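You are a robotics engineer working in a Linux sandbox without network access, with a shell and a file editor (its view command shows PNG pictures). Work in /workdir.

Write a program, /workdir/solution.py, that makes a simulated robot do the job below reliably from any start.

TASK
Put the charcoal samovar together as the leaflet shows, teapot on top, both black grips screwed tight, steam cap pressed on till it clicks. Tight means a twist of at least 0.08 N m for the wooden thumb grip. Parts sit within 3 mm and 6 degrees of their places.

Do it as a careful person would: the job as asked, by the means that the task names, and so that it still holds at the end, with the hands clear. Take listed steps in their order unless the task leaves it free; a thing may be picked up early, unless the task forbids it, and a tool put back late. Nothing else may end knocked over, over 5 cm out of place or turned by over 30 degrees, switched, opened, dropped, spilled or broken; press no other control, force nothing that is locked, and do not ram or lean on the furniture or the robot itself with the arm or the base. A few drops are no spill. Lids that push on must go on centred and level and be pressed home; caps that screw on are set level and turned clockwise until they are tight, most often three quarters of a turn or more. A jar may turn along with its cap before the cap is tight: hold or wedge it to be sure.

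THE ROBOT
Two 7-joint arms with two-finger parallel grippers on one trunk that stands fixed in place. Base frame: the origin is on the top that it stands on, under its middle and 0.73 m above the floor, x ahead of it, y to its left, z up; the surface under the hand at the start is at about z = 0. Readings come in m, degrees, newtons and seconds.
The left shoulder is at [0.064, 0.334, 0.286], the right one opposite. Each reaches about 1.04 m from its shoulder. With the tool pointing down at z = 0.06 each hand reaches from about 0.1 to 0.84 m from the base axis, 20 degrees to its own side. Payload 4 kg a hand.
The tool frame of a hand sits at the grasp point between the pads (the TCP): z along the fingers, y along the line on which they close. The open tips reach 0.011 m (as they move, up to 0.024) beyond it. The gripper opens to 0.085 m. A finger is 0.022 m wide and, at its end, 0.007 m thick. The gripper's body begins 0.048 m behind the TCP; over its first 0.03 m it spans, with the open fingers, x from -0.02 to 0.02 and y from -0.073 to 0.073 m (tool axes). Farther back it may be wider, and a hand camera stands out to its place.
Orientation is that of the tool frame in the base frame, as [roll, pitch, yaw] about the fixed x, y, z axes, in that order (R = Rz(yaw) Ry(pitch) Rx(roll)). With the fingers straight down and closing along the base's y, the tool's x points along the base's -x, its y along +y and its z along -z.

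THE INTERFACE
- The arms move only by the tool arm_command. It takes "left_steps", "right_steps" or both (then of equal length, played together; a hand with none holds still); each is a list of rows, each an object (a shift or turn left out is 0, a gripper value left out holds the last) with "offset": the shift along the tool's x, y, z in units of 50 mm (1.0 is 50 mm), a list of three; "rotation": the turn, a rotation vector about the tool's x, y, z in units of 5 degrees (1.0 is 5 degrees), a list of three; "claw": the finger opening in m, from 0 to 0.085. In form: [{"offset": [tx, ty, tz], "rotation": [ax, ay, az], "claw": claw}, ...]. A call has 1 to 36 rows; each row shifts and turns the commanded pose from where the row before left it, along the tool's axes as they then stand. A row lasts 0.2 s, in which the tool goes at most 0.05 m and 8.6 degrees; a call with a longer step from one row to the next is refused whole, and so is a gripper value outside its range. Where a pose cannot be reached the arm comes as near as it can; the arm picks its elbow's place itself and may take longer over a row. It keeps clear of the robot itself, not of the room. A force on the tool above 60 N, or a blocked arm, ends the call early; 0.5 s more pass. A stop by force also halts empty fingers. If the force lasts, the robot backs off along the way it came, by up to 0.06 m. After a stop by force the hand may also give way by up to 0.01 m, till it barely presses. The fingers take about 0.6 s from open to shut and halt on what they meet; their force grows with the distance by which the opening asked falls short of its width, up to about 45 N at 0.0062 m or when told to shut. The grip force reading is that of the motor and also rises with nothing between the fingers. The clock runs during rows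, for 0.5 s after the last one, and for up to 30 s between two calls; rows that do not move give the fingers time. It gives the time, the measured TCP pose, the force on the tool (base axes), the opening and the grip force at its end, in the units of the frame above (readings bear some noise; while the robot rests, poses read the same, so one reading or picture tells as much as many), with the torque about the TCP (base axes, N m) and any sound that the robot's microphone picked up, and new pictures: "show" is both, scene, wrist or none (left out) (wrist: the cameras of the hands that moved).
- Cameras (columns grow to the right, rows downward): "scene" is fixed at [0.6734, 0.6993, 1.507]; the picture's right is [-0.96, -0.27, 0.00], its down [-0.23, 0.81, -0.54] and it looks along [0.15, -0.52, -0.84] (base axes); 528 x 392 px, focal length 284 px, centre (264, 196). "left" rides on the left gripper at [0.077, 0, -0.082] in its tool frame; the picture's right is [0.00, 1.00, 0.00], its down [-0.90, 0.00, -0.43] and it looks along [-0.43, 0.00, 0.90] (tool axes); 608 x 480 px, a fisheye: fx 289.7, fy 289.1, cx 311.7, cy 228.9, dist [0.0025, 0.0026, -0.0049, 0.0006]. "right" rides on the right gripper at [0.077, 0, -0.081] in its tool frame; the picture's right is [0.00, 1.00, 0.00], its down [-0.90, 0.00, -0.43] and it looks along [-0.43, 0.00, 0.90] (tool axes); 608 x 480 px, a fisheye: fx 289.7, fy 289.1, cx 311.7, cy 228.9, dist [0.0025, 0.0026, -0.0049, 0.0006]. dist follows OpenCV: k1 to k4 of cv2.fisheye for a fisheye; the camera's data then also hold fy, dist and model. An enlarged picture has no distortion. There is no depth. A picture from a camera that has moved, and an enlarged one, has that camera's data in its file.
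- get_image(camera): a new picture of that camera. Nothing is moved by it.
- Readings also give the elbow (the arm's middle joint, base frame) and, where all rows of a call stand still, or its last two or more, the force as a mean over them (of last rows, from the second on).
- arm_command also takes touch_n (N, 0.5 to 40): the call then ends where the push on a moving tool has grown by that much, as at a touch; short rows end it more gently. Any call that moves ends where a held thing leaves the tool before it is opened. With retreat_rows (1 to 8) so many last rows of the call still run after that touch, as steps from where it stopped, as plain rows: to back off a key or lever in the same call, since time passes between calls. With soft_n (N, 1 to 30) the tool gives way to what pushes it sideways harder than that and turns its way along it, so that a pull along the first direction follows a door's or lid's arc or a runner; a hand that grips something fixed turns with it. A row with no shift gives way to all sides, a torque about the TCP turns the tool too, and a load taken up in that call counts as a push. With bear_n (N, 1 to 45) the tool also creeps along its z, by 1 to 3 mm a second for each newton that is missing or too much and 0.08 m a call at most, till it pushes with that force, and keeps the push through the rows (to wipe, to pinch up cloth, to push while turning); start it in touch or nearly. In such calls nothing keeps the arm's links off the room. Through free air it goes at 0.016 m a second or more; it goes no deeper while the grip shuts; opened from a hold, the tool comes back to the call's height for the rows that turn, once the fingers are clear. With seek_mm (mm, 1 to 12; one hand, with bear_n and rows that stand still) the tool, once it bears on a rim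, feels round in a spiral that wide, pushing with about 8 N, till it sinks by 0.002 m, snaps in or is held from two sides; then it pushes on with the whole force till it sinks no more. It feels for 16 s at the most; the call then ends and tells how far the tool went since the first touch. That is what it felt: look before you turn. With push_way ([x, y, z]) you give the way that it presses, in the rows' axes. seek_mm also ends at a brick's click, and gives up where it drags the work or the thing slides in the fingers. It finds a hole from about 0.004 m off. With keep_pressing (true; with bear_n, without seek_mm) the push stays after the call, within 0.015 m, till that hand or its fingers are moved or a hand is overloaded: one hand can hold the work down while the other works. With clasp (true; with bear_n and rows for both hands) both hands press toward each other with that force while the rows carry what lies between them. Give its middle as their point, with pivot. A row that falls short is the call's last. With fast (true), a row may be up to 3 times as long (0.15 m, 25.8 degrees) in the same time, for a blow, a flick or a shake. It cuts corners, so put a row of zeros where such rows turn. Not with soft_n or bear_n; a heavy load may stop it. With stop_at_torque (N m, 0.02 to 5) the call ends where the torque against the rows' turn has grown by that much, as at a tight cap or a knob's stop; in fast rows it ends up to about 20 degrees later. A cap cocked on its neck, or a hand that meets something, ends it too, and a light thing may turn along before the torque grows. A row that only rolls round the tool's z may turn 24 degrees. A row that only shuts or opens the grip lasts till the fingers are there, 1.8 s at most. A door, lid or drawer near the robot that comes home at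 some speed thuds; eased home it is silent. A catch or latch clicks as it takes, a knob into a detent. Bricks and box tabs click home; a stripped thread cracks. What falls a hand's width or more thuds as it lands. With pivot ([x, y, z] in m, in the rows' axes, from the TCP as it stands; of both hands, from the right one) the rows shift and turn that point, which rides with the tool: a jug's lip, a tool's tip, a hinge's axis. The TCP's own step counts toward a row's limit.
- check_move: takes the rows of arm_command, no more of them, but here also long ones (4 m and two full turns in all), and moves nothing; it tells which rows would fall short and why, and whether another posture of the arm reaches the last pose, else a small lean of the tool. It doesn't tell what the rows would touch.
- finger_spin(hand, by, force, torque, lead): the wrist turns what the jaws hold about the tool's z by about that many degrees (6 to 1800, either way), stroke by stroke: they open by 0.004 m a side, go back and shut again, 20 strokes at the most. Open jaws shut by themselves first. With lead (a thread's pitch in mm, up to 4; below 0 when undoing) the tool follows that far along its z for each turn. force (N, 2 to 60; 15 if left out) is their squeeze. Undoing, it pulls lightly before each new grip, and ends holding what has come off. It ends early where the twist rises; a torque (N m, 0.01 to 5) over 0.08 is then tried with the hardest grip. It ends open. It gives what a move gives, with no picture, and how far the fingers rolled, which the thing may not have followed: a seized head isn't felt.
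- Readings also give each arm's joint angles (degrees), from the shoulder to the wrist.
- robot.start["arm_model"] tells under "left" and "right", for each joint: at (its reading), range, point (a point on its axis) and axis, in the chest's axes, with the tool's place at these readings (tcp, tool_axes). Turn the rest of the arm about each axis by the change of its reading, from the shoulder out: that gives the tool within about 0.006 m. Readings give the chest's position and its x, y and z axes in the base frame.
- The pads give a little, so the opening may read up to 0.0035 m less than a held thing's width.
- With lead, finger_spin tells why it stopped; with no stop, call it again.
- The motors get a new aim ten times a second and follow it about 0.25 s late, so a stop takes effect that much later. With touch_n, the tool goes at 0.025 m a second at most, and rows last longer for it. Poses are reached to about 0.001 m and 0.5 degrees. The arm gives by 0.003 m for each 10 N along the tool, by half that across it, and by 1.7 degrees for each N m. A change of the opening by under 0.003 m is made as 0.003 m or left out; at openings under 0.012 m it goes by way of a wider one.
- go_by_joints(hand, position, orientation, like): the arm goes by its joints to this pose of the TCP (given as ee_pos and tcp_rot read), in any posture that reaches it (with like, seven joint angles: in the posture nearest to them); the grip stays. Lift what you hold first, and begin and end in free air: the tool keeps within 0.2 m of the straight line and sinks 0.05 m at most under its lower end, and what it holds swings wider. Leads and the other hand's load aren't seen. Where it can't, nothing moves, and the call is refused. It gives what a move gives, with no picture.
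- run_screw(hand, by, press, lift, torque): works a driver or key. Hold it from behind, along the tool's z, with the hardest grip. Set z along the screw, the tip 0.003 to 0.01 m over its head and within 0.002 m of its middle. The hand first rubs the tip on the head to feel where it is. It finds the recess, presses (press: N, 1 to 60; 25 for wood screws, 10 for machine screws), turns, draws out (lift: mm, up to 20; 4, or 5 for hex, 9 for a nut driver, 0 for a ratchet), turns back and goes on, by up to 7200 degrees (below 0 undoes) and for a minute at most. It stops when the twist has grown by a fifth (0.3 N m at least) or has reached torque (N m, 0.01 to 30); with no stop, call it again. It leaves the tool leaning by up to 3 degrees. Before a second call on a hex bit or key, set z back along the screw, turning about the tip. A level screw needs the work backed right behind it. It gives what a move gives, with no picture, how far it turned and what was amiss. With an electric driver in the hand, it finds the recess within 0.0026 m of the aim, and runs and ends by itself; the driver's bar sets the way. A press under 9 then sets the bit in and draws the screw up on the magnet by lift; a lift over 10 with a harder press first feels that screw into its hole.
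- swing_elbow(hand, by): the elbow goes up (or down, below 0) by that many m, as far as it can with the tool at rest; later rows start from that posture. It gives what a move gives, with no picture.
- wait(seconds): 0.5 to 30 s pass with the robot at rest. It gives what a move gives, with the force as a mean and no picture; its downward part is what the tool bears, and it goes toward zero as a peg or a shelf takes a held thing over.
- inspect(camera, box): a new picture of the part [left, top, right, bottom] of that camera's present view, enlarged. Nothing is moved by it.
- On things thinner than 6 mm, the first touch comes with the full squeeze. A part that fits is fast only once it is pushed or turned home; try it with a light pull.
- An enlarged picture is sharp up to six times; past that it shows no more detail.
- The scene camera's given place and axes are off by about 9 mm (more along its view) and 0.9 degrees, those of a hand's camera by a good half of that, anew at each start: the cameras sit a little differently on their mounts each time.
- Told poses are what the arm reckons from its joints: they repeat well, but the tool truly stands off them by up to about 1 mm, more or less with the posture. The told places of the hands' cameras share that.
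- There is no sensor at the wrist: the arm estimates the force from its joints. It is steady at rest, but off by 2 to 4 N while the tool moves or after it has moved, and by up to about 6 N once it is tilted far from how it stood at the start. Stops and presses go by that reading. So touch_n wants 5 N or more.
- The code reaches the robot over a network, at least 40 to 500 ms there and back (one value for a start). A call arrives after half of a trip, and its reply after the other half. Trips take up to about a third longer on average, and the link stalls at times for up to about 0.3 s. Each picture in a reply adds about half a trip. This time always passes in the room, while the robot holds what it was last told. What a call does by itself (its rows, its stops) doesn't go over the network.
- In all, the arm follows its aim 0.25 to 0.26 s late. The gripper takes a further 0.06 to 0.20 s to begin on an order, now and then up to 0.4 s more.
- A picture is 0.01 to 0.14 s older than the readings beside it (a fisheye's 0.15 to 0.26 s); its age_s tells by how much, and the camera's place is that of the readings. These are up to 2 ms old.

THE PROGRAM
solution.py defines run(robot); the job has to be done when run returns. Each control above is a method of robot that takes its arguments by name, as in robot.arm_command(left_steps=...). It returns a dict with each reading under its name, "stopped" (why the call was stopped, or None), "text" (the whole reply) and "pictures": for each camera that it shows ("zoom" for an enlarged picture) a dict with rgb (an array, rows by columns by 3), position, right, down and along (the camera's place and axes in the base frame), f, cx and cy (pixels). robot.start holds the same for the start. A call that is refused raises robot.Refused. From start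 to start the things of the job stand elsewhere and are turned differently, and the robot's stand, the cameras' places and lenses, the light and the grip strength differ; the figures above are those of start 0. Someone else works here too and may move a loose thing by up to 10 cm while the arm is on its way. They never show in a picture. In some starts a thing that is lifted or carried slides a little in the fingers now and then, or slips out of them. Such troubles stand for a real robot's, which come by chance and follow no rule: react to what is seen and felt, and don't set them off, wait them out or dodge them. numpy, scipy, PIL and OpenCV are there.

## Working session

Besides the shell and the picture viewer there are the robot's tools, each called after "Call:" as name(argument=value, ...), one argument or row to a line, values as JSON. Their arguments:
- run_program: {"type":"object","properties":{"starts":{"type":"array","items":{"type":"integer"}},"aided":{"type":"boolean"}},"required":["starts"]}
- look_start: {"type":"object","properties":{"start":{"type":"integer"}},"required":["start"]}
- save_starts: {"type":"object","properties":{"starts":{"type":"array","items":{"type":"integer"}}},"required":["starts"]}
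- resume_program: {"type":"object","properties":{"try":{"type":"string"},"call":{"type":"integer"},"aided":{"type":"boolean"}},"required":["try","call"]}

Start 0 reads:
time: 0.0
left_ee_pos: [0.3667, 0.0809, 0.4281]
left_tcp_rot: [180.0, -0.1, 180.0]
left_ft_force: [0.0, 0.0, 0.0]
left_ft_torque: [0.0, 0.0, 0.0]
left_opening: 0.0851
left_gripper_force: 0.1
left_joint angles: [45.2, 11.4, 8.5, 71.5, -1.7, 97.4, 142.9]
left_elbow: [0.1228, 0.2741, 0.6979]
right_ee_pos: [0.3642, -0.2809, 0.3792]
right_tcp_rot: [179.8, -0.1, -179.9]
right_ft_force: [0.0, 0.0, 0.0]
right_ft_torque: [0.0, 0.0, 0.0]
right_opening: 0.0851
right_gripper_force: 0.1
right_joint angles: [121.4, -37.6, 63.2, 95.4, 33.6, 101.4, 123.7]
right_elbow: [0.1991, -0.5409, 0.623]
chest position: [0.0, 0.0001, 0.2859]
chest axes: [[1.0, 0.0004, 0.0], [-0.0004, 1.0, 0.0], [0.0, 0.0, 1.0]]
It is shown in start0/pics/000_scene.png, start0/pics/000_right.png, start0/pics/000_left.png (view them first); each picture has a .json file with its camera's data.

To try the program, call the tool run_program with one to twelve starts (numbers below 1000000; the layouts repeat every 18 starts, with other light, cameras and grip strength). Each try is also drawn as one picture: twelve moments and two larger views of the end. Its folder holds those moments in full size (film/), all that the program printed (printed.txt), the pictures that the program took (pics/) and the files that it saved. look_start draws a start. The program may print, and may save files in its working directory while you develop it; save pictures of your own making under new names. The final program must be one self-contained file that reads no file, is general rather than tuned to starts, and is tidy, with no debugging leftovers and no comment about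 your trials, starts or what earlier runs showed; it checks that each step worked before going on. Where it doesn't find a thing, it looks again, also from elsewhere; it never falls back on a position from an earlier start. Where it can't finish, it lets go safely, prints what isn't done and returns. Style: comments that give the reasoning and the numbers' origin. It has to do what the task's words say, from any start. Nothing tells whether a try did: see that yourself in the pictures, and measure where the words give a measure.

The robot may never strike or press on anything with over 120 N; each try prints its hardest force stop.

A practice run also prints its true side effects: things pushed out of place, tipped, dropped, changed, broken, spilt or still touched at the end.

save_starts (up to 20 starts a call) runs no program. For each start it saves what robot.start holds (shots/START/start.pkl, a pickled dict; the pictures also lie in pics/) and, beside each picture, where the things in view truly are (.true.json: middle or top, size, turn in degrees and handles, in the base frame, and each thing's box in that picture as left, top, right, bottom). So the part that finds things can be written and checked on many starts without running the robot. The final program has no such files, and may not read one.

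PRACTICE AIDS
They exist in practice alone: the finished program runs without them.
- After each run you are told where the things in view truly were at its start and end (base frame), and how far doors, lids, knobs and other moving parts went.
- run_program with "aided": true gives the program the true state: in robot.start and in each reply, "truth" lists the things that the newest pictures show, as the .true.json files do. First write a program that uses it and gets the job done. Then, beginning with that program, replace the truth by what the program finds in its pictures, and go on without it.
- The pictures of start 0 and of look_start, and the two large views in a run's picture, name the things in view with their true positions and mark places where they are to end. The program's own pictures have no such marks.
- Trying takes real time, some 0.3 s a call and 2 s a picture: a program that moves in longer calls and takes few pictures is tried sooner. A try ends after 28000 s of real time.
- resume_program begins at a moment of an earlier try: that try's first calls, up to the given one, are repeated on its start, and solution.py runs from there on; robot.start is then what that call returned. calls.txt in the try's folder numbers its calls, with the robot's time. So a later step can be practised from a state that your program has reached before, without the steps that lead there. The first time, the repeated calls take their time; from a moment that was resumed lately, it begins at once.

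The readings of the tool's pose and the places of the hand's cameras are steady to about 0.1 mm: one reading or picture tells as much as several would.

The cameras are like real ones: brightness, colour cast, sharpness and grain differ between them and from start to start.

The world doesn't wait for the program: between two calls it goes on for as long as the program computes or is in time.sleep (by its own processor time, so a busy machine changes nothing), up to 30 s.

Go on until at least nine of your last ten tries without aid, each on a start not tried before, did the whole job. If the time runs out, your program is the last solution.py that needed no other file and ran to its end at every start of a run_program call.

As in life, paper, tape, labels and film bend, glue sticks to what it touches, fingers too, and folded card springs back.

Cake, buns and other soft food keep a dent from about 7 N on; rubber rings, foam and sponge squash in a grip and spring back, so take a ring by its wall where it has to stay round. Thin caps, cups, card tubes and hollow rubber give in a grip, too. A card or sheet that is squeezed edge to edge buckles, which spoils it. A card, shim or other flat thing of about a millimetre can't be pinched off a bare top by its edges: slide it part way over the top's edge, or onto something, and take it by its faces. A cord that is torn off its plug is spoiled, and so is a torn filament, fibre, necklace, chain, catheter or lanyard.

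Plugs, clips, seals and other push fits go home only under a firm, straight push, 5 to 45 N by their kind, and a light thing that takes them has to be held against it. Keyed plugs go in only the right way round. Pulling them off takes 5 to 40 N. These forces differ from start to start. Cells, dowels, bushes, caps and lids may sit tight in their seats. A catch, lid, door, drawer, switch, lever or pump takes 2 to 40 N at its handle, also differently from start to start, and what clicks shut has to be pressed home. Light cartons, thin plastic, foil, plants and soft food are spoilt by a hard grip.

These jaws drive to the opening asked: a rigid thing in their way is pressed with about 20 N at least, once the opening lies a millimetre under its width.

```bash
cd /workdir; ls -laR . | head -50; cat start0/pics/*.json; nproc; free -g; python3 -V; pip list 2>/dev/null
```

```text
.:
total 16
drwxr-xr-x  4 agent agent 4096 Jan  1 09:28 .
drwxr-xr-x 22 root  root  4096 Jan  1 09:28 ..
drwxr-xr-x  2 agent agent 4096 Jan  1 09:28 pics
drwxr-xr-x  3 agent agent 4096 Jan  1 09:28 start0

./pics:
total 8
drwxr-xr-x 2 agent agent 4096 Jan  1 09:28 .
drwxr-xr-x 4 agent agent 4096 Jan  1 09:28 ..

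./start0:
total 12
drwxr-xr-x 3 agent agent 4096 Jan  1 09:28 .
drwxr-xr-x 4 agent agent 4096 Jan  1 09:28 ..
drwxr-xr-x 2 agent agent 4096 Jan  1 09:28 pics

./start0/pics:
total 1132
drwxr-xr-x 2 agent agent   4096 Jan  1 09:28 .
drwxr-xr-x 3 agent agent   4096 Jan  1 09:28 ..
-rw-r--r-- 1 agent agent    269 Jan  1  1970 000_left.json
-rw-r--r-- 1 agent agent 395735 Jan  1  1970 000_left.png
-rw-r--r-- 1 agent agent    271 Jan  1  1970 000_right.json
-rw-r--r-- 1 agent agent 423862 Jan  1  1970 000_right.png
-rw-r--r-- 1 agent agent    198 Jan  1  1970 000_scene.json
-rw-r--r-- 1 agent agent 312746 Jan  1  1970 000_scene.png
{"position": [0.2902, 0.0809, 0.5099], "right": [0.0005, 1.0, 0.0003], "down": [0.9038, -0.0006, 0.428], "along": [0.428, 0.0002, -0.9038], "f": 289.7, "cx": 311.7, "cy": 228.9, "fy": 289.1, "dist": [0.0025, 0.0026, -0.0049, 0.0006], "model": "fisheye", "age_s": 0.185}{"position": [0.2873, -0.2814, 0.461], "right": [-0.0008, 1.0, 0.0024], "down": [0.9037, -0.0003, 0.4282], "along": [0.4282, 0.0026, -0.9037], "f": 289.7, "cx": 311.7, "cy": 228.9, "fy": 289.1, "dist": [0.0025, 0.0026, -0.0049, 0.0006], "model": "fisheye", "age_s": 0.16}{"position": [0.6734, 0.6993, 1.507], "right": [-0.9617, -0.2741, 0.0], "down": [-0.2299, 0.8068, -0.5443], "along": [0.1492, -0.5235, -0.8389], "f": 283.5, "cx": 264.0, "cy": 196.0, "age_s": 0.076}2
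               total        used        free      shared  buff/cache   available
Mem:               3           0           3           0           0           3
Swap:              0           0           0
Python 3.13.15
```

View /workdir/start0/pics/000_scene.png

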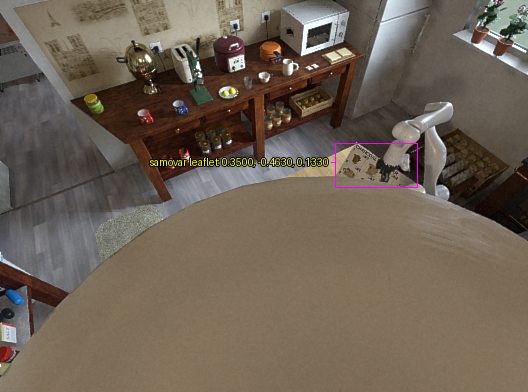

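View /workdir/start0/pics/000_right.png

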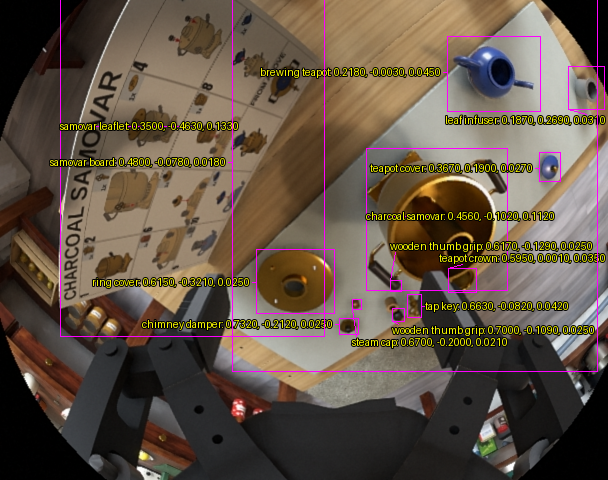

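View /workdir/start0/pics/000_left.png

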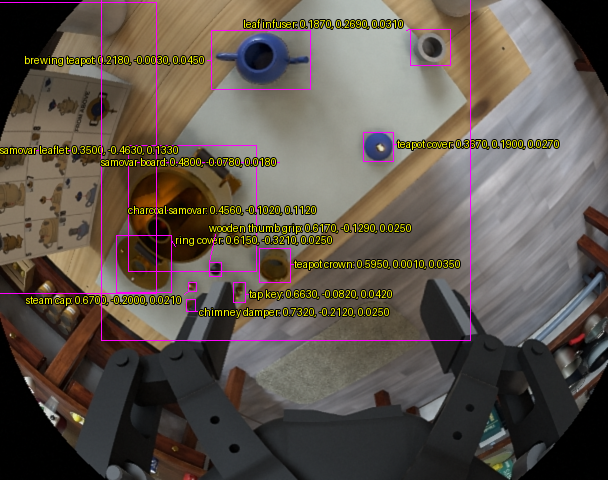

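Call:
save_starts(
  starts=[0,1,2,3,4,5,6,7,8,9,10,11,12,13,14,15,16,17],
)

```text
shots/0: start.pkl, pics/000_scene.true.json, pics/000_right.true.json, pics/000_left.true.json
shots/1: start.pkl, pics/000_scene.true.json, pics/000_right.true.json, pics/000_left.true.json
shots/2: start.pkl, pics/000_scene.true.json, pics/000_right.true.json, pics/000_left.true.json
shots/3: start.pkl, pics/000_scene.true.json, pics/000_right.true.json, pics/000_left.true.json
shots/4: start.pkl, pics/000_scene.true.json, pics/000_right.true.json, pics/000_left.true.json
shots/5: start.pkl, pics/000_scene.true.json, pics/000_right.true.json, pics/000_left.true.json
shots/6: start.pkl, pics/000_scene.true.json, pics/000_right.true.json, pics/000_left.true.json
shots/7: start.pkl, pics/000_scene.true.json, pics/000_right.true.json, pics/000_left.true.json
shots/8: start.pkl, pics/000_scene.true.json, pics/000_right.true.json, pics/000_left.true.json
shots/9: start.pkl, pics/000_scene.true.json, pics/000_right.true.json, pics/000_left.true.json
shots/10: start.pkl, pics/000_scene.true.json, pics/000_right.true.json, pics/000_left.true.json
shots/11: start.pkl, pics/000_scene.true.json, pics/000_right.true.json, pics/000_left.true.json
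shots/12: start.pkl, pics/000_scene.true.json, pics/000_right.true.json, pics/000_left.true.json
shots/13: start.pkl, pics/000_scene.true.json, pics/000_right.true.json, pics/000_left.true.json
start 14: the simulator could not run this start; take another
shots/15: start.pkl, pics/000_scene.true.json, pics/000_right.true.json, pics/000_left.true.json
shots/16: start.pkl, pics/000_scene.true.json, pics/000_right.true.json, pics/000_left.true.json
shots/17: start.pkl, pics/000_scene.true.json, pics/000_right.true.json, pics/000_left.true.json
```

Call:
look_start(
  start=1,
)

```text
time: 0.0
left_ee_pos: [0.3566, 0.1195, 0.4032]
left_tcp_rot: [-180.0, 0.0, -180.0]
left_ft_force: [0.0, 0.0, 0.0]
left_ft_torque: [0.0, 0.0, 0.0]
left_opening: 0.0853
left_gripper_force: 0.0
left_joint angles: [13.4, 8.2, -26.0, 80.8, 3.6, 91.8, 140.9]
left_elbow: [0.1169, 0.3231, 0.703]
right_ee_pos: [0.4107, -0.2073, 0.3382]
right_tcp_rot: [-180.0, 0.1, 180.0]
right_ft_force: [0.0, 0.0, 0.0]
right_ft_torque: [0.0, 0.0, 0.0]
right_opening: 0.0853
right_gripper_force: 0.1
right_joint angles: [-14.9, 12.0, -42.0, 90.5, 8.1, 80.5, 152.1]
right_elbow: [0.1389, -0.358, 0.6979]
chest position: [-0.0, 0.0002, 0.2857]
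chest axes: [[1.0, 0.0004, 0.0], [-0.0004, 1.0, 0.0], [0.0, 0.0, 1.0]]
pictures: runs/002_start1/pics/000_scene.png, runs/002_start1/pics/000_right.png, runs/002_start1/pics/000_left.png
```

```bash
cd /workdir; ls -R shots/0 runs; cat shots/0/pics/000_right.true.json; echo; cat shots/0/pics/000_left.true.json; echo; python3 -c "
import pickle
d=pickle.load(open('shots/0/start.pkl','rb'))
for k,v in d.items():
    if k=='pictures':
        for c,p in v.items():
            print(c,{a:(b if a!='rgb' else b.shape) for a,b in p.items()})
    else: print(k,':',v)
"; python3 -c "
import numpy, scipy, cv2, PIL
print(numpy.__version__, scipy.__version__, cv2.__version__, PIL.__version__)
try:
    import matplotlib; print('mpl')
except Exception as e: print(e)
"; which gcc g++ cc
```

```text
runs:
002_start1

runs/002_start1:
pics

runs/002_start1/pics:
000_left.json
000_left.png
000_right.json
000_right.png
000_scene.json
000_scene.png

shots/0:
pics
start.pkl

shots/0/pics:
000_left.json
000_left.png
000_left.true.json
000_right.json
000_right.png
000_right.true.json
000_scene.json
000_scene.png
000_scene.true.json
{"time_s": 0.0, "things": [{"name": "charcoal samovar", "centre": [0.456, -0.102, 0.112], "size": [0.211, 0.208, 0.2], "yaw": 135.0, "tilt": 0, "foot_top_z": [0.012, 0.212], "box": [366, 148, 507, 290]}, {"name": "tap key", "centre": [0.663, -0.082, 0.042], "size": [0.034, 0.018, 0.059], "yaw": -48.0, "tilt": 0, "foot_top_z": [0.012, 0.071], "box": [407, 294, 421, 317]}, {"name": "ring cover", "centre": [0.615, -0.321, 0.025], "size": [0.148, 0.148, 0.026], "yaw": -44.0, "tilt": 0, "foot_top_z": [0.012, 0.038], "box": [256, 249, 334, 313]}, {"name": "chimney damper", "centre": [0.732, -0.212, 0.025], "size": [0.037, 0.037, 0.025], "yaw": -117.0, "tilt": 0, "foot_top_z":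 [0.012, 0.037], "box": [339, 318, 358, 334]}, {"name": "teapot crown", "centre": [0.595, 0.001, 0.035], "size": [0.058, 0.058, 0.046], "yaw": -75.0, "tilt": 0, "foot_top_z": [0.012, 0.058], "box": [448, 268, 476, 292]}, {"name": "brewing teapot", "centre": [0.218, -0.003, 0.045], "size": [0.148, 0.086, 0.066], "yaw": 83.0, "tilt": 0, "foot_top_z": [0.012, 0.078], "box": [447, 36, 540, 111]}, {"name": "leaf infuser", "centre": [0.187, 0.269, 0.031], "size": [0.051, 0.051, 0.037], "yaw": -49.0, "tilt": 0, "foot_top_z": [0.012, 0.049], "box": [568, 66, 604, 109]}, {"name": "teapot cover", "centre": [0.367, 0.19, 0.027], "size": [0.051, 0.051, 0.029], "yaw": -37.0, "tilt": 0, "foot_top_z": [0.012, 0.041], "box": [539, 152, 560, 181]}, {"name": "wooden thumb grip", "centre": [0.617, -0.129, 0.025], "size": [0.023, 0.023, 0.026], "yaw": -60.0, "tilt": 0, "foot_top_z": [0.012, 0.038], "box": [390, 280, 401, 291]}, {"name": "wooden thumb grip", "centre": [0.7, -0.109, 0.025], "size": [0.023, 0.023, 0.026], "yaw": -17.0, "tilt": 0, "foot_top_z": [0.012, 0.038], "box": [392, 308, 404, 321]}, {"name": "steam cap", "centre": [0.67, -0.2, 0.021], "size": [0.016, 0.016, 0.017], "yaw": -177.0, "tilt": 0, "foot_top_z": [0.012, 0.029], "box": [352, 299, 361, 309]}, {"name": "samovar leaflet", "centre": [0.35, -0.463, 0.133], "size": [0.42, 0.193, 0.265], "yaw": 147.0, "tilt": 0, "foot_top_z": [0.0, 0.265], "box": [60, -78, 324, 336]}, {"name": "samovar board", "centre": [0.48, -0.078, 0.018], "size": [0.92, 0.33, 0.036], "yaw": 135.0, "tilt": 0, "foot_top_z": [0.0, 0.036], "box": [232, -43, 597, 371]}]}
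{"time_s": 0.0, "things": [{"name": "charcoal samovar", "centre": [0.456, -0.102, 0.112], "size": [0.211, 0.208, 0.2], "yaw": 135.0, "tilt": 0, "foot_top_z": [0.012, 0.212], "box": [128, 145, 256, 271]}, {"name": "tap key", "centre": [0.663, -0.082, 0.042], "size": [0.034, 0.018, 0.059], "yaw": -48.0, "tilt": 0, "foot_top_z": [0.012, 0.071], "box": [233, 282, 245, 302]}, {"name": "ring cover", "centre": [0.615, -0.321, 0.025], "size": [0.148, 0.148, 0.026], "yaw": -44.0, "tilt": 0, "foot_top_z": [0.012, 0.038], "box": [116, 235, 171, 292]}, {"name": "chimney damper", "centre": [0.732, -0.212, 0.025], "size": [0.037, 0.037, 0.025], "yaw": -117.0, "tilt": 0, "foot_top_z": [0.012, 0.037], "box": [186, 299, 195, 311]}, {"name": "teapot crown", "centre": [0.595, 0.001, 0.035], "size": [0.058, 0.058, 0.046], "yaw": -75.0, "tilt": 0, "foot_top_z": [0.012, 0.058], "box": [259, 248, 290, 282]}, {"name": "brewing teapot", "centre": [0.218, -0.003, 0.045], "size": [0.148, 0.086, 0.066], "yaw": 83.0, "tilt": 0, "foot_top_z": [0.012, 0.078], "box": [211, 30, 310, 89]}, {"name": "leaf infuser", "centre": [0.187, 0.269, 0.031], "size": [0.051, 0.051, 0.037], "yaw": -49.0, "tilt": 0, "foot_top_z": [0.012, 0.049], "box": [410, 29, 450, 65]}, {"name": "teapot cover", "centre": [0.367, 0.19, 0.027], "size": [0.051, 0.051, 0.029], "yaw": -37.0, "tilt": 0, "foot_top_z": [0.012, 0.041], "box": [363, 132, 393, 161]}, {"name": "wooden thumb grip", "centre": [0.617, -0.129, 0.025], "size": [0.023, 0.023, 0.026], "yaw": -60.0, "tilt": 0, "foot_top_z": [0.012, 0.038], "box": [209, 262, 221, 276]}, {"name": "wooden thumb grip", "centre": [0.7, -0.109, 0.025], "size": [0.023, 0.023, 0.026], "yaw": -17.0, "tilt": 0, "foot_top_z": [0.012, 0.038]}, {"name": "steam cap", "centre": [0.67, -0.2, 0.021], "size":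 [0.016, 0.016, 0.017], "yaw": -177.0, "tilt": 0, "foot_top_z": [0.012, 0.029], "box": [188, 282, 196, 291]}, {"name": "samovar leaflet", "centre": [0.35, -0.463, 0.133], "size": [0.42, 0.193, 0.265], "yaw": 147.0, "tilt": 0, "foot_top_z": [0.0, 0.265], "box": [-15, 2, 156, 293]}, {"name": "samovar board", "centre": [0.48, -0.078, 0.018], "size": [0.92, 0.33, 0.036], "yaw": 135.0, "tilt": 0, "foot_top_z": [0.0, 0.036], "box": [101, -20, 470, 340]}]}
stopped : None
text : time: 0.0
left_ee_pos: [0.3667, 0.0809, 0.4281]
left_tcp_rot: [180.0, -0.1, 180.0]
left_ft_force: [0.0, 0.0, 0.0]
left_ft_torque: [0.0, 0.0, 0.0]
left_opening: 0.0851
left_gripper_force: 0.1
left_joint angles: [45.2, 11.4, 8.5, 71.5, -1.7, 97.4, 142.9]
left_elbow: [0.1228, 0.2741, 0.6979]
right_ee_pos: [0.3642, -0.2809, 0.3792]
right_tcp_rot: [179.8, -0.1, -179.9]
right_ft_force: [0.0, 0.0, 0.0]
right_ft_torque: [0.0, 0.0, 0.0]
right_opening: 0.0851
right_gripper_force: 0.1
right_joint angles: [121.4, -37.6, 63.2, 95.4, 33.6, 101.4, 123.7]
right_elbow: [0.1991, -0.5409, 0.623]
chest position: [0.0, 0.0001, 0.2859]
chest axes: [[1.0, 0.0004, 0.0], [-0.0004, 1.0, 0.0], [0.0, 0.0, 1.0]]
time : 0.0
left_ee_pos : [0.3667, 0.0809, 0.4281]
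left_tcp_rot : [180.0, -0.1, 180.0]
left_ft_force : [0.0, 0.0, 0.0]
left_ft_torque : [0.0, 0.0, 0.0]
left_opening : 0.0851
left_gripper_force : 0.1
left_joint angles : [45.2, 11.4, 8.5, 71.5, -1.7, 97.4, 142.9]
left_elbow : [0.1228, 0.2741, 0.6979]
right_ee_pos : [0.3642, -0.2809, 0.3792]
right_tcp_rot : [179.8, -0.1, -179.9]
right_ft_force : [0.0, 0.0, 0.0]
right_ft_torque : [0.0, 0.0, 0.0]
right_opening : 0.0851
right_gripper_force : 0.1
right_joint angles : [121.4, -37.6, 63.2, 95.4, 33.6, 101.4, 123.7]
right_elbow : [0.1991, -0.5409, 0.623]
chest position : [0.0, 0.0001, 0.2859]
chest axes : [[1.0, 0.0004, 0.0], [-0.0004, 1.0, 0.0], [0.0, 0.0, 1.0]]
scene {'position': array([0.6734, 0.6993, 1.507 ]), 'right': array([-0.9617, -0.2741,  0.    ]), 'down': array([-0.2299,  0.8068, -0.5443]), 'along': array([ 0.1492, -0.5235, -0.8389]), 'f': 283.5, 'cx': 264.0, 'cy': 196.0, 'age_s': 0.076, 'rgb': (392, 528, 3)}
right {'position': array([ 0.2873, -0.2814,  0.461 ]), 'right': array([-8.0e-04,  1.0e+00,  2.4e-03]), 'down': array([ 9.037e-01, -3.000e-04,  4.282e-01]), 'along': array([ 0.4282,  0.0026, -0.9037]), 'f': 289.7, 'cx': 311.7, 'cy': 228.9, 'fy': 289.1, 'dist': array([ 0.0025,  0.0026, -0.0049,  0.0006]), 'model': 'fisheye', 'age_s': 0.16, 'rgb': (480, 608, 3)}
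left {'position': array([0.2902, 0.0809, 0.5099]), 'right': array([5.e-04, 1.e+00, 3.e-04]), 'down': array([ 9.038e-01, -6.000e-04,  4.280e-01]), 'along': array([ 4.280e-01,  2.000e-04, -9.038e-01]), 'f': 289.7, 'cx': 311.7, 'cy': 228.9, 'fy': 289.1, 'dist': array([ 0.0025,  0.0026, -0.0049,  0.0006]), 'model': 'fisheye', 'age_s': 0.185, 'rgb': (480, 608, 3)}
arm_model : {'left': {'at': [45.23, 11.38, 8.49, 71.5, -1.72, 97.37, 142.87], 'range': [[-175.0, 175.0], [-126.0, 126.0], [-175.0, 175.0], [2.0, 145.0], [-175.0, 175.0], [-117.0, 117.0], [-175.0, 175.0]], 'point': [[0.06, 0.33, -0.1283], [0.0638, 0.3338, 0.0], [0.0976, 0.3088, 0.2063], [0.123, 0.2742, 0.4123], [0.284, 0.1444, 0.4384], [0.3677, 0.0808, 0.4518], [0.3673, 0.0808, 0.2843]], 'axis': [[0.0, 0.0, -1.0], [0.7099, 0.7043, 0.0], [0.139, -0.1401, 0.9803], [0.6002, 0.7993, 0.0291], [0.7911, -0.5986, 0.1261], [0.6035, 0.7974, -0.0006], [-0.0022, 0.0008, -1.0]], 'slides': [False, False, False, False, False, False, False], 'tcp': [0.367, 0.081, 0.1423], 'tool_axes': [[-1.0, -0.0001, 0.0022], [-0.0001, 1.0, 0.0008], [-0.0022, 0.0008, -1.0]]}, 'right': {'at': [121.4, -37.62, 63.2, 95.43, 33.59, 101.4, 123.7], 'range': [[-175.0, 175.0], [-126.0, 126.0], [-175.0, 175.0], [2.0, 145.0], [-175.0, 175.0], [-117.0, 117.0], [-175.0, 175.0]], 'point': [[0.06, -0.33, -0.1283], [0.0646, -0.3272, 0.0], [0.1369, -0.4335, 0.1667], [0.199, -0.5408, 0.3368], [0.3075, -0.3684, 0.3817], [0.3648, -0.2819, 0.4028], [0.3644, -0.2813, 0.2354]], 'axis': [[0.0, 0.0, 1.0], [-0.8536, -0.521, 0.0], [-0.318, 0.5211, -0.7921], [-0.7531, 0.3686, 0.5449], [-0.5432, -0.8157, -0.199], [-0.8327, 0.5538, 0.0032], [0.0019, -0.0028, 1.0]], 'slides': [False, False, False, False, False, False, False], 'tcp': [0.3641, -0.2809, 0.0933], 'tool_axes': [[-1.0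, -0.0013, 0.0019], [-0.0013, 1.0, 0.0028], [-0.0019, 0.0028, -1.0]]}}
2.3.5 1.16.1 4.12.0 12.3.0
No module named 'matplotlib'which: no gcc in (/usr/local/sbin:/usr/local/bin:/usr/sbin:/usr/bin:/sbin:/bin)
which: no g++ in (/usr/local/sbin:/usr/local/bin:/usr/sbin:/usr/bin:/sbin:/bin)
which: no cc in (/usr/local/sbin:/usr/local/bin:/usr/sbin:/usr/bin:/sbin:/bin)
```

View /workdir/runs/002_start1/pics/000_scene.png

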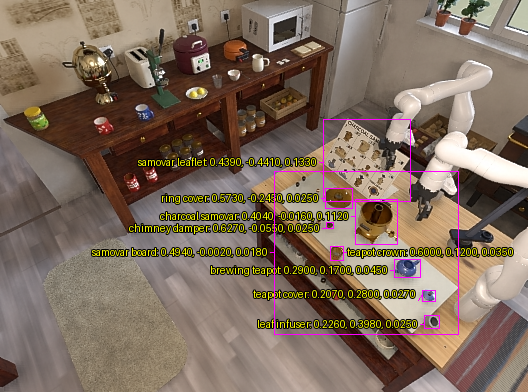

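View /workdir/runs/002_start1/pics/000_right.png

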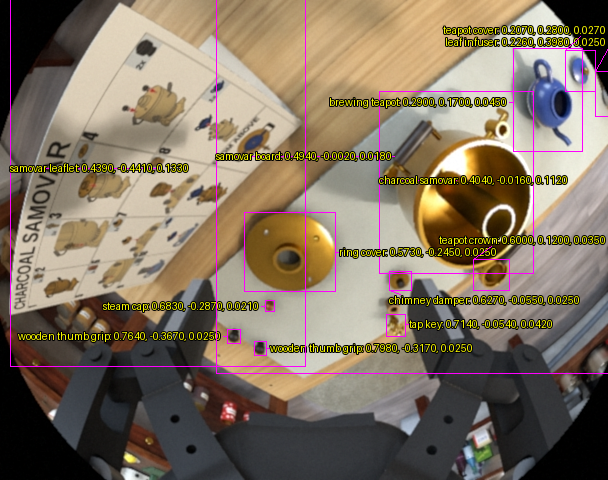

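```bash
cd /workdir; mkdir -p dev viz; cat > dev/tab.py <<'E'
import json,glob,pickle,numpy as np
for s in range(18):
    T={}
    try: d=pickle.load(open(f'shots/{s}/start.pkl','rb'))
    except: continue
    for c in ['scene','right','left']:
        for t in json.load(open(f'shots/{s}/pics/000_{c}.true.json'))['things']:
            T[(t['name'],tuple(t['centre']))]=t
    print('== start',s,d['left_ee_pos'],d['right_ee_pos'],d['chest position'])
    b=[t for t in T.values() if t['name']=='charcoal samovar'][0]
    a=np.radians(b['yaw']);R=np.array([[np.cos(a),np.sin(a)],[-np.sin(a),np.cos(a)]])
    for k in sorted(T):
        t=T[k]; print('  %-18s'%t['name'],t['centre'],t['size'],t['yaw'],t['tilt'],t['foot_top_z'],'rel',np.round(R@(np.array(t['centre'][:2])-b['centre'][:2]),3))
E
python3 dev/tab.py | head -150
cat > dev/sheet.py <<'E'
from PIL import Image, ImageDraw
import sys
def sheet(files,out,cols=3,scale=1.0,labels=None):
    ims=[Image.open(f).convert('RGB') if isinstance(f,str) else Image.fromarray(f) for f in files]
    w=int(max(i.width for i in ims)*scale);h=int(max(i.height for i in ims)*scale)
    rows=(len(ims)+cols-1)//cols
    S=Image.new('RGB',(w*cols,h*rows))
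    for k,i in enumerate(ims):
        i=i.resize((int(i.width*scale),int(i.height*scale)),Image.LANCZOS)
        lab=labels[k] if labels else (files[k][-28:] if isinstance(files[k],str) else str(k))
        ImageDraw.Draw(i).text((3,3),lab,fill=(0,255,0))
        S.paste(i,((k%cols)*w,(k//cols)*h))
    S.save(out)
if __name__=='__main__':
    sheet(sys.argv[4:],sys.argv[1],int(sys.argv[2]),float(sys.argv[3]))
E
python3 dev/sheet.py viz/r.png 4 0.8 shots/{2,3,4,5,6,7,8,9,10,11,12,13}/pics/000_right.png; python3 dev/sheet.py viz/s.png 4 0.8 shots/{2,3,4,5,6,7,8,9,10,11,12,13}/pics/000_scene.png
```

```text
== start 0 [0.3667, 0.0809, 0.4281] [0.3642, -0.2809, 0.3792] [0.0, 0.0001, 0.2859]
  brewing teapot     [0.218, -0.003, 0.045] [0.148, 0.086, 0.066] 83.0 0 [0.012, 0.078] rel [0.238 0.098]
  charcoal samovar   [0.456, -0.102, 0.112] [0.211, 0.208, 0.2] 135.0 0 [0.012, 0.212] rel [0. 0.]
  chimney damper     [0.732, -0.212, 0.025] [0.037, 0.037, 0.025] -117.0 0 [0.012, 0.037] rel [-0.273 -0.117]
  leaf infuser       [0.187, 0.269, 0.031] [0.051, 0.051, 0.037] -49.0 0 [0.012, 0.049] rel [ 0.453 -0.072]
  ring cover         [0.615, -0.321, 0.025] [0.148, 0.148, 0.026] -44.0 0 [0.012, 0.038] rel [-0.267  0.042]
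  samovar board      [0.48, -0.078, 0.018] [0.92, 0.33, 0.036] 135.0 0 [0.0, 0.036] rel [ 0.    -0.034]
  samovar leaflet    [0.35, -0.463, 0.133] [0.42, 0.193, 0.265] 147.0 0 [0.0, 0.265] rel [-0.18  0.33]
  steam cap          [0.67, -0.2, 0.021] [0.016, 0.016, 0.017] -177.0 0 [0.012, 0.029] rel [-0.221 -0.082]
  tap key            [0.663, -0.082, 0.042] [0.034, 0.018, 0.059] -48.0 0 [0.012, 0.071] rel [-0.132 -0.161]
  teapot cover       [0.367, 0.19, 0.027] [0.051, 0.051, 0.029] -37.0 0 [0.012, 0.041] rel [ 0.269 -0.144]
  teapot crown       [0.595, 0.001, 0.035] [0.058, 0.058, 0.046] -75.0 0 [0.012, 0.058] rel [-0.025 -0.171]
  wooden thumb grip  [0.617, -0.129, 0.025] [0.023, 0.023, 0.026] -60.0 0 [0.012, 0.038] rel [-0.133 -0.095]
  wooden thumb grip  [0.7, -0.109, 0.025] [0.023, 0.023, 0.026] -17.0 0 [0.012, 0.038] rel [-0.177 -0.168]
== start 1 [0.3566, 0.1195, 0.4032] [0.4107, -0.2073, 0.3382] [-0.0, 0.0002, 0.2857]
  brewing teapot     [0.29, 0.17, 0.045] [0.148, 0.086, 0.066] 30.0 0 [0.012, 0.078] rel [-0.08  -0.203]
  charcoal samovar   [0.404, -0.016, 0.112] [0.211, 0.208, 0.2] -127.0 0 [0.012, 0.212] rel [0. 0.]
  chimney damper     [0.627, -0.055, 0.025] [0.037, 0.037, 0.025] -20.0 0 [0.012, 0.037] rel [-0.103  0.202]
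  leaf infuser       [0.226, 0.398, 0.025] [0.051, 0.051, 0.037] -34.0 26 [-0.005, 0.055] rel [-0.224 -0.391]
  ring cover         [0.573, -0.245, 0.025] [0.148, 0.148, 0.026] -143.0 0 [0.012, 0.038] rel [0.081 0.273]
  samovar board      [0.494, -0.002, 0.018] [0.92, 0.33, 0.036] 132.0 0 [0.0, 0.036] rel [-0.065  0.063]
  samovar leaflet    [0.439, -0.441, 0.133] [0.42, 0.193, 0.265] 133.0 0 [0.0, 0.265] rel [0.318 0.284]
  steam cap          [0.683, -0.287, 0.021] [0.016, 0.016, 0.017] 18.0 0 [0.012, 0.029] rel [0.049 0.386]
  tap key            [0.714, -0.054, 0.042] [0.034, 0.018, 0.059] -102.0 0 [0.012, 0.071] rel [-0.156  0.27 ]
  teapot cover       [0.207, 0.28, 0.027] [0.051, 0.051, 0.029] 86.0 0 [0.012, 0.041] rel [-0.118 -0.335]
  teapot crown       [0.6, 0.12, 0.035] [0.058, 0.058, 0.046] 171.0 0 [0.012, 0.058] rel [-0.227  0.075]
  wooden thumb grip  [0.764, -0.367, 0.025] [0.023, 0.023, 0.026] -82.0 0 [0.012, 0.038] rel [0.064 0.499]
  wooden thumb grip  [0.798, -0.317, 0.025] [0.023, 0.023, 0.026] -160.0 0 [0.012, 0.038] rel [0.003 0.496]
== start 2 [0.3681, 0.0775, 0.4302] [0.3727, -0.2698, 0.335] [-0.0, 0.0001, 0.2859]
  brewing teapot     [0.211, 0.063, 0.045] [0.148, 0.086, 0.066] -131.0 0 [0.012, 0.078] rel [ 0.134 -0.248]
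  charcoal samovar   [0.481, -0.018, 0.112] [0.211, 0.208, 0.2] -135.0 0 [0.012, 0.212] rel [0. 0.]
  chimney damper     [0.777, -0.362, 0.025] [0.037, 0.037, 0.025] 165.0 0 [0.012, 0.037] rel [0.034 0.453]
  leaf infuser       [0.302, -0.073, 0.031] [0.051, 0.051, 0.037] 59.0 0 [0.012, 0.049] rel [ 0.165 -0.088]
  ring cover         [0.583, -0.26, 0.025] [0.148, 0.148, 0.026] -161.0 0 [0.012, 0.038] rel [0.099 0.243]
  samovar board      [0.456, -0.039, 0.018] [0.92, 0.33, 0.036] 135.0 0 [0.0, 0.036] rel [ 0.033 -0.003]
  samovar leaflet    [0.378, -0.471, 0.133] [0.42, 0.193, 0.265] 145.0 0 [0.0, 0.265] rel [0.393 0.247]
  steam cap          [0.621, -0.471, 0.009] [0.016, 0.016, 0.017] -144.0 180 [0.0, 0.017] rel [0.221 0.419]
  tap key            [0.711, -0.121, 0.042] [0.034, 0.018, 0.059] 109.0 0 [0.012, 0.071] rel [-0.09   0.235]
  teapot cover       [0.417, 0.252, 0.021] [0.051, 0.051, 0.029] -149.0 32 [-0.007, 0.049] rel [-0.146 -0.236]
  teapot crown       [0.143, 0.205, 0.035] [0.058, 0.058, 0.046] -70.0 0 [0.012, 0.058] rel [ 0.081 -0.397]
  wooden thumb grip  [0.747, -0.202, 0.025] [0.023, 0.023, 0.026] 49.0 0 [0.012, 0.038] rel [-0.058  0.318]
== start 3 [0.4231, 0.1799, 0.3628] [0.3899, -0.2435, 0.384] [0.0001, 0.0, 0.2859]
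  brewing teapot     [0.231, 0.061, 0.045] [0.148, 0.086, 0.066] -156.0 0 [0.012, 0.078] rel [0.219 0.055]
  charcoal samovar   [0.429, -0.048, 0.112] [0.211, 0.208, 0.2] 137.0 0 [0.012, 0.212] rel [0. 0.]
  chimney damper     [0.742, -0.085, 0.025] [0.037, 0.037, 0.025] 149.0 0 [0.012, 0.037] rel [-0.254 -0.186]
  leaf infuser       [0.353, 0.237, 0.031] [0.051, 0.051, 0.037] -33.0 0 [0.012, 0.049] rel [ 0.25  -0.157]
  ring cover         [0.587, -0.196, 0.025] [0.148, 0.148, 0.026] -115.0 0 [0.012, 0.038] rel [-0.216  0.   ]
  samovar board      [0.453, -0.024, 0.018] [0.92, 0.33, 0.036] 137.0 0 [0.0, 0.036] rel [-0.001 -0.034]
  samovar leaflet    [0.485, -0.484, 0.133] [0.42, 0.193, 0.265] 131.0 0 [0.0, 0.265] rel [-0.338  0.281]
  steam cap          [0.455, -0.292, 0.01] [0.016, 0.016, 0.017] 59.0 151 [-0.002, 0.022] rel [-0.185  0.161]
  tap key            [0.608, -0.376, 0.02] [0.034, 0.018, 0.059] -47.0 101 [0.006, 0.034] rel [-0.355  0.118]
  teapot cover       [0.519, 0.13, 0.027] [0.051, 0.051, 0.029] -144.0 0 [0.012, 0.041] rel [ 0.056 -0.192]
  teapot crown       [0.283, 0.351, 0.035] [0.058, 0.058, 0.046] 149.0 0 [0.012, 0.058] rel [ 0.379 -0.192]
  wooden thumb grip  [0.759, -0.239, 0.025] [0.023, 0.023, 0.026] 63.0 0 [0.012, 0.038] rel [-0.372 -0.085]
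  wooden thumb grip  [0.844, -0.209, 0.025] [0.023, 0.023, 0.026] -109.0 0 [0.012, 0.038] rel [-0.413 -0.165]
== start 4 [0.3634, 0.0961, 0.377] [0.3035, -0.2225, 0.4137] [0.0, 0.0001, 0.2856]
  brewing teapot     [0.188, 0.034, 0.045] [0.148, 0.086, 0.066] 157.0 0 [0.012, 0.078] rel [ 0.132 -0.252]
  charcoal samovar   [0.453, -0.069, 0.112] [0.211, 0.208, 0.2] -139.0 0 [0.012, 0.212] rel [0. 0.]
  chimney damper     [0.518, -0.355, 0.019] [0.037, 0.037, 0.025] 28.0 38 [-0.005, 0.042] rel [0.139 0.258]
  leaf infuser       [0.426, 0.228, 0.025] [0.051, 0.051, 0.037] 77.0 25 [-0.007, 0.056] rel [-0.174 -0.242]
  ring cover         [0.592, -0.248, 0.025] [0.148, 0.148, 0.026] 56.0 0 [0.012, 0.038] rel [0.013 0.226]
  samovar board      [0.439, -0.036, 0.018] [0.92, 0.33, 0.036] 136.0 0 [0.0, 0.036] rel [-0.011 -0.034]
  samovar leaflet    [0.437, -0.487, 0.133] [0.42, 0.193, 0.265] 139.0 0 [0.0, 0.265] rel [0.286 0.305]
  steam cap          [0.594, -0.404, 0.021] [0.016, 0.016, 0.017] -132.0 0 [0.012, 0.029] rel [0.113 0.345]
  tap key            [0.511, 0.072, 0.042] [0.034, 0.018, 0.059] 117.0 0 [0.012, 0.071] rel [-0.136 -0.068]
  teapot cover       [0.138, 0.268, 0.027] [0.051, 0.051, 0.029] -131.0 0 [0.012, 0.041] rel [ 0.017 -0.461]
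  teapot crown       [0.353, 0.093, 0.035] [0.058, 0.058, 0.046] 92.0 0 [0.012, 0.058] rel [-0.031 -0.188]
  wooden thumb grip  [0.672, -0.342, 0.025] [0.023, 0.023, 0.026] 88.0 0 [0.012, 0.038] rel [0.014 0.35 ]
  wooden thumb grip  [0.674, -0.05, 0.025] [0.023, 0.023, 0.026] -107.0 0 [0.012, 0.038] rel [-0.179  0.131]
== start 5 [0.4378, 0.1391, 0.3338] [0.4548, -0.2973, 0.3428] [0.0, 0.0001, 0.2857]
  brewing teapot     [0.28, 0.141, 0.045] [0.148, 0.086, 0.066] 74.0 0 [0.012, 0.078] rel [0.272 0.085]
  charcoal samovar   [0.525, -0.004, 0.112] [0.211, 0.208, 0.2] 132.0 0 [0.012, 0.212] rel [0. 0.]
  chimney damper     [0.625, -0.345, 0.025] [0.037, 0.037, 0.025] 121.0 0 [0.012, 0.037] rel [-0.32   0.154]
  leaf infuser       [0.391, 0.25, 0.031] [0.051, 0.051, 0.037] -135.0 0 [0.012, 0.049] rel [ 0.278 -0.07 ]
  ring cover         [0.757, -0.18, 0.025] [0.148, 0.148, 0.026] 7.0 0 [0.012, 0.038] rel [-0.286 -0.055]
  samovar board      [0.464, -0.033, 0.018] [0.92, 0.33, 0.036] 134.0 0 [0.0, 0.036] rel [0.019 0.065]
  samovar leaflet    [0.415, -0.548, 0.133] [0.42, 0.193, 0.265] 148.0 0 [0.0, 0.265] rel [-0.331  0.446]
  steam cap          [0.771, -0.361, 0.021] [0.016, 0.016, 0.017] 58.0 0 [0.012, 0.029] rel [-0.43   0.056]
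  tap key            [0.573, -0.276, 0.042] [0.034, 0.018, 0.059] 136.0 0 [0.012, 0.071] rel [-0.234  0.146]
  teapot cover       [0.165, 0.294, 0.027] [0.051, 0.051, 0.029] -165.0 0 [0.012, 0.041] rel [0.462 0.068]
  teapot crown       [0.415, 0.104, 0.035] [0.058, 0.058, 0.046] -53.0 0 [0.012, 0.058] rel [0.154 0.009]
  wooden thumb grip  [0.433, -0.332, 0.011] [0.023, 0.023, 0.026] 93.0 72 [-0.006, 0.028] rel [-0.182  0.288]
  wooden thumb grip  [0.699, -0.426, 0.025] [0.023, 0.023, 0.026] 165.0 0 [0.012, 0.038] rel [-0.43   0.153]
== start 6 [0.4419, 0.1271, 0.3224] [0.386, -0.25, 0.3748] [0.0, -0.0, 0.2859]
  brewing teapot     [0.211, 0.036, 0.045] [0.148, 0.086, 0.066] 82.0 0 [0.012, 0.078] rel [-0.159  0.264]
  charcoal samovar   [0.511, -0.033, 0.112] [0.211, 0.208, 0.2] 46.0 0 [0.012, 0.212] rel [0. 0.]
  chimney damper     [0.424, -0.233, 0.025] [0.037, 0.037, 0.025] -164.0 0 [0.012, 0.037] rel [-0.204 -0.076]
  leaf infuser       [0.319, 0.312, 0.031] [0.051, 0.051, 0.037] -168.0 0 [0.012, 0.049] rel [0.115 0.378]
  ring cover         [0.595, -0.305, 0.025] [0.148, 0.148, 0.026] -40.0 0 [0.012, 0.038] rel [-0.137 -0.249]
  samovar board      [0.465, -0.046, 0.018] [0.92, 0.33, 0.036] 135.0 0 [0.0, 0.036] rel [-0.041  0.024]
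  samovar leaflet    [0.453, -0.523, 0.133] [0.42, 0.193, 0.265] 145.0 0 [0.0, 0.265] rel [-0.393 -0.299]
  steam cap          [0.858, -0.211, 0.021] [0.016, 0.016, 0.017] 48.0 0 [0.012, 0.029] rel [ 0.113 -0.373]
  tap key            [0.693, -0.187, 0.042] [0.034, 0.018, 0.059] 118.0 0 [0.012, 0.071] rel [ 0.016 -0.238]
  teapot cover       [0.305, 0.181, 0.027] [0.051, 0.051, 0.029] 151.0 0 [0.012, 0.041] rel [0.011 0.297]
  teapot crown       [0.335, -0.101, 0.035] [0.058, 0.058, 0.046] -125.0 0 [0.012, 0.058] rel [-0.171  0.079]
  wooden thumb grip  [0.727, -0.404, 0.025] [0.023, 0.023, 0.026] -146.0 0 [0.012, 0.038] rel [-0.117 -0.413]
  wooden thumb grip  [0.779, -0.305, 0.025] [0.023, 0.023, 0.026] 132.0 0 [0.012, 0.038] rel [-0.009 -0.382]
== start 7 [0.3649, 0.0931, 0.4134] [0.4041, -0.2193, 0.3609] [-0.0, 0.0, 0.2859]
  brewing teapot     [0.315, -0.023, 0.045] [0.148, 0.086, 0.066] 155.0 0 [0.012, 0.078] rel [ 0.053 -0.209]
  charcoal samovar   [0.488, -0.152, 0.112] [0.211, 0.208, 0.2] -141.0 0 [0.012, 0.212] rel [0. 0.]
  chimney damper     [0.673, -0.468, 0.025] [0.037, 0.037, 0.025] 66.0 0 [0.012, 0.037] rel [0.055 0.362]
  leaf infuser       [0.44, 0.216, 0.031] [0.051, 0.051, 0.037] -135.0 0 [0.012, 0.049] rel [-0.194 -0.316]
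  ring cover         [0.636, -0.306, 0.025] [0.148, 0.148, 0.026] 133.0 0 [0.012, 0.038] rel [-0.018  0.213]
  samovar board      [0.515, -0.097, 0.018] [0.92, 0.33, 0.036] 133.0 0 [0.0, 0.036] rel [-0.056 -0.026]
  samovar leaflet    [0.447, -0.474, 0.133] [0.42, 0.193, 0.265] 130.0 0 [0.0, 0.265] rel [0.235 0.224]
  steam cap          [0.723, -0.101, 0.021] [0.016, 0.016, 0.017] -95.0 0 [0.012, 0.029] rel [-0.215  0.108]
  tap key            [0.658, -0.022, 0.042] [0.034, 0.018, 0.059] -120.0 0 [0.012, 0.071] rel [-0.214  0.006]
  teapot cover       [0.548, 0.053, 0.027] [0.051, 0.051, 0.029] 76.0 0 [0.012, 0.041] rel [-0.176 -0.122]
  teapot crown       [0.235, 0.14, 0.035] [0.058, 0.058, 0.046] -166.0 0 [0.012, 0.058] rel [ 0.013 -0.386]
  wooden thumb grip  [0.803, -0.21, 0.025] [0.023, 0.023, 0.026] 106.0 0 [0.012, 0.038] rel [-0.208  0.243]
  wooden thumb grip  [0.866, -0.277, 0.025] [0.023, 0.023, 0.026] 174.0 0 [0.012, 0.038] rel [-0.215  0.335]
== start 8 [0.4427, 0.1256, 0.3407] [0.2826, -0.597, 0.4058] [-0.0, -0.0, 0.2858]
  brewing teapot     [0.23, 0.012, 0.045] [0.148, 0.086, 0.066] 139.0 0 [0.012, 0.078] rel [0.195 0.088]
  charcoal samovar   [0.429, -0.067, 0.112] [0.211, 0.208, 0.2] 134.0 0 [0.012, 0.212] rel [0. 0.]
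  chimney damper     [0.796, -0.335, 0.025] [0.037, 0.037, 0.025] 166.0 0 [0.012, 0.037] rel [-0.448 -0.078]
  leaf infuser       [0.306, 0.09, 0.031] [0.051, 0.051, 0.037] 36.0 0 [0.012, 0.049] rel [ 0.198 -0.021]
  ring cover         [0.598, -0.215, 0.025] [0.148, 0.148, 0.026] -147.0 0 [0.012, 0.038] rel [-0.224 -0.019]
  samovar board      [0.454, -0.044, 0.018] [0.92, 0.33, 0.036] 134.0 0 [0.0, 0.036] rel [-0.001 -0.034]
  samovar leaflet    [0.365, -0.49, 0.133] [0.42, 0.193, 0.265] 128.0 0 [0.0, 0.265] rel [-0.26  0.34]
  steam cap          [0.63, -0.056, 0.021] [0.016, 0.016, 0.017] -123.0 0 [0.012, 0.029] rel [-0.132 -0.152]
  tap key            [0.392, -0.283, 0.008] [0.034, 0.018, 0.059] 129.0 101 [-0.006, 0.022] rel [-0.13   0.177]
  teapot cover       [0.153, 0.168, 0.027] [0.051, 0.051, 0.029] 59.0 0 [0.012, 0.041] rel [0.361 0.035]
  teapot crown       [0.434, 0.157, 0.035] [0.058, 0.058, 0.046] 45.0 0 [0.012, 0.058] rel [ 0.158 -0.159]
  wooden thumb grip  [0.694, -0.289, 0.025] [0.023, 0.023, 0.026] -100.0 0 [0.012, 0.038] rel [-0.344 -0.036]
  wooden thumb grip  [0.737, -0.381, 0.025] [0.023, 0.023, 0.026] 127.0 0 [0.012, 0.038] rel [-0.44  -0.003]
== start 9 [0.3687, 0.0745, 0.3643] [0.3262, -0.1895, 0.3895] [0.0, -0.0001, 0.2858]
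  brewing teapot     [0.194, 0.135, 0.045] [0.148, 0.086, 0.066] -166.0 0 [0.012, 0.078] rel [-0.336 -0.064]
  charcoal samovar   [0.447, -0.095, 0.112] [0.211, 0.208, 0.2] -53.0 0 [0.012, 0.212] rel [0. 0.]
  chimney damper     [0.725, -0.132, 0.025] [0.037, 0.037, 0.025] -107.0 0 [0.012, 0.037] rel [0.197 0.2  ]
  leaf infuser       [0.298, -0.01, 0.031] [0.051, 0.051, 0.037] 63.0 0 [0.012, 0.049] rel [-0.158 -0.068]
  ring cover         [0.579, -0.285, 0.025] [0.148, 0.148, 0.026] 118.0 0 [0.012, 0.038] rel [ 0.231 -0.009]
  samovar board      [0.469, -0.053, 0.018] [0.92, 0.33, 0.036] 136.0 0 [0.0, 0.036] rel [-0.02   0.043]
  samovar leaflet    [0.429, -0.472, 0.133] [0.42, 0.193, 0.265] 135.0 0 [0.0, 0.265] rel [ 0.29  -0.241]
  steam cap          [0.632, -0.021, 0.021] [0.016, 0.016, 0.017] -56.0 0 [0.012, 0.029] rel [0.052 0.192]
  tap key            [0.772, -0.311, 0.042] [0.034, 0.018, 0.059] 44.0 0 [0.012, 0.071] rel [0.368 0.13 ]
  teapot cover       [0.228, 0.304, 0.027] [0.051, 0.051, 0.029] 139.0 0 [0.012, 0.041] rel [-0.45   0.065]
  teapot crown       [0.482, 0.186, 0.03] [0.058, 0.058, 0.046] -140.0 22 [-0.003, 0.063] rel [-0.203  0.197]
  wooden thumb grip  [0.71, -0.379, 0.025] [0.023, 0.023, 0.026] -103.0 0 [0.012, 0.038] rel [0.385 0.039]
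  wooden thumb grip  [0.849, -0.246, 0.025] [0.023, 0.023, 0.026] 0.0 0 [0.012, 0.038] rel [0.363 0.23 ]
== start 10 [0.3706, 0.0677, 0.3983] [0.3934, -0.2383, 0.3864] [-0.0001, -0.0001, 0.2859]
  brewing teapot     [0.254, 0.076, 0.045] [0.148, 0.086, 0.066] -152.0 0 [0.012, 0.078] rel [-0.004  0.224]
  charcoal samovar   [0.457, -0.019, 0.112] [0.211, 0.208, 0.2] 64.0 0 [0.012, 0.212] rel [0. 0.]
  chimney damper     [0.684, -0.425, 0.025] [0.037, 0.037, 0.025] 31.0 0 [0.012, 0.037] rel [-0.265 -0.382]
  leaf infuser       [0.347, 0.177, 0.031] [0.051, 0.051, 0.037] 87.0 0 [0.012, 0.049] rel [0.128 0.185]
  ring cover         [0.63, -0.217, 0.025] [0.148, 0.148, 0.026] 33.0 0 [0.012, 0.038] rel [-0.102 -0.242]
  samovar board      [0.457, -0.031, 0.018] [0.92, 0.33, 0.036] 136.0 0 [0.0, 0.036] rel [-0.011 -0.005]
  samovar leaflet    [0.454, -0.541, 0.133] [0.42, 0.193, 0.265] 147.0 0 [0.0, 0.265] rel [-0.47  -0.226]
  steam cap          [0.78, -0.39, 0.009] [0.016, 0.016, 0.017] -86.0 180 [0.0, 0.017] rel [-0.192 -0.453]
  tap key            [0.533, -0.318, 0.042] [0.034, 0.018, 0.059] 127.0 0 [0.012, 0.071] rel [-0.235 -0.199]
  teapot cover       [0.384, 0.261, 0.027] [0.051, 0.051, 0.029] -147.0 0 [0.012, 0.041] rel [0.22  0.188]Traceback (most recent call last):
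  File "/workdir/dev/tab.py", line 13, in <module>
    t=T[k]; print('  %-18s'%t['name'],t['centre'],t['size'],t['yaw'],t['tilt'],t['foot_top_z'],'rel',np.round(R@(np.array(t['centre'][:2])-b['centre'][:2]),3))
            ~~~~~^^^^^^^^^^^^^^^^^^^^^^^^^^^^^^^^^^^^^^^^^^^^^^^^^^^^^^^^^^^^^^^^^^^^^^^^^^^^^^^^^^^^^^^^^^^^^^^^^^^^^^^^^^^^^^^^^^^^^^^^^^^^^^^^^^^^^^^^^^^^^^
BrokenPipeError: [Errno 32] Broken pipe
```

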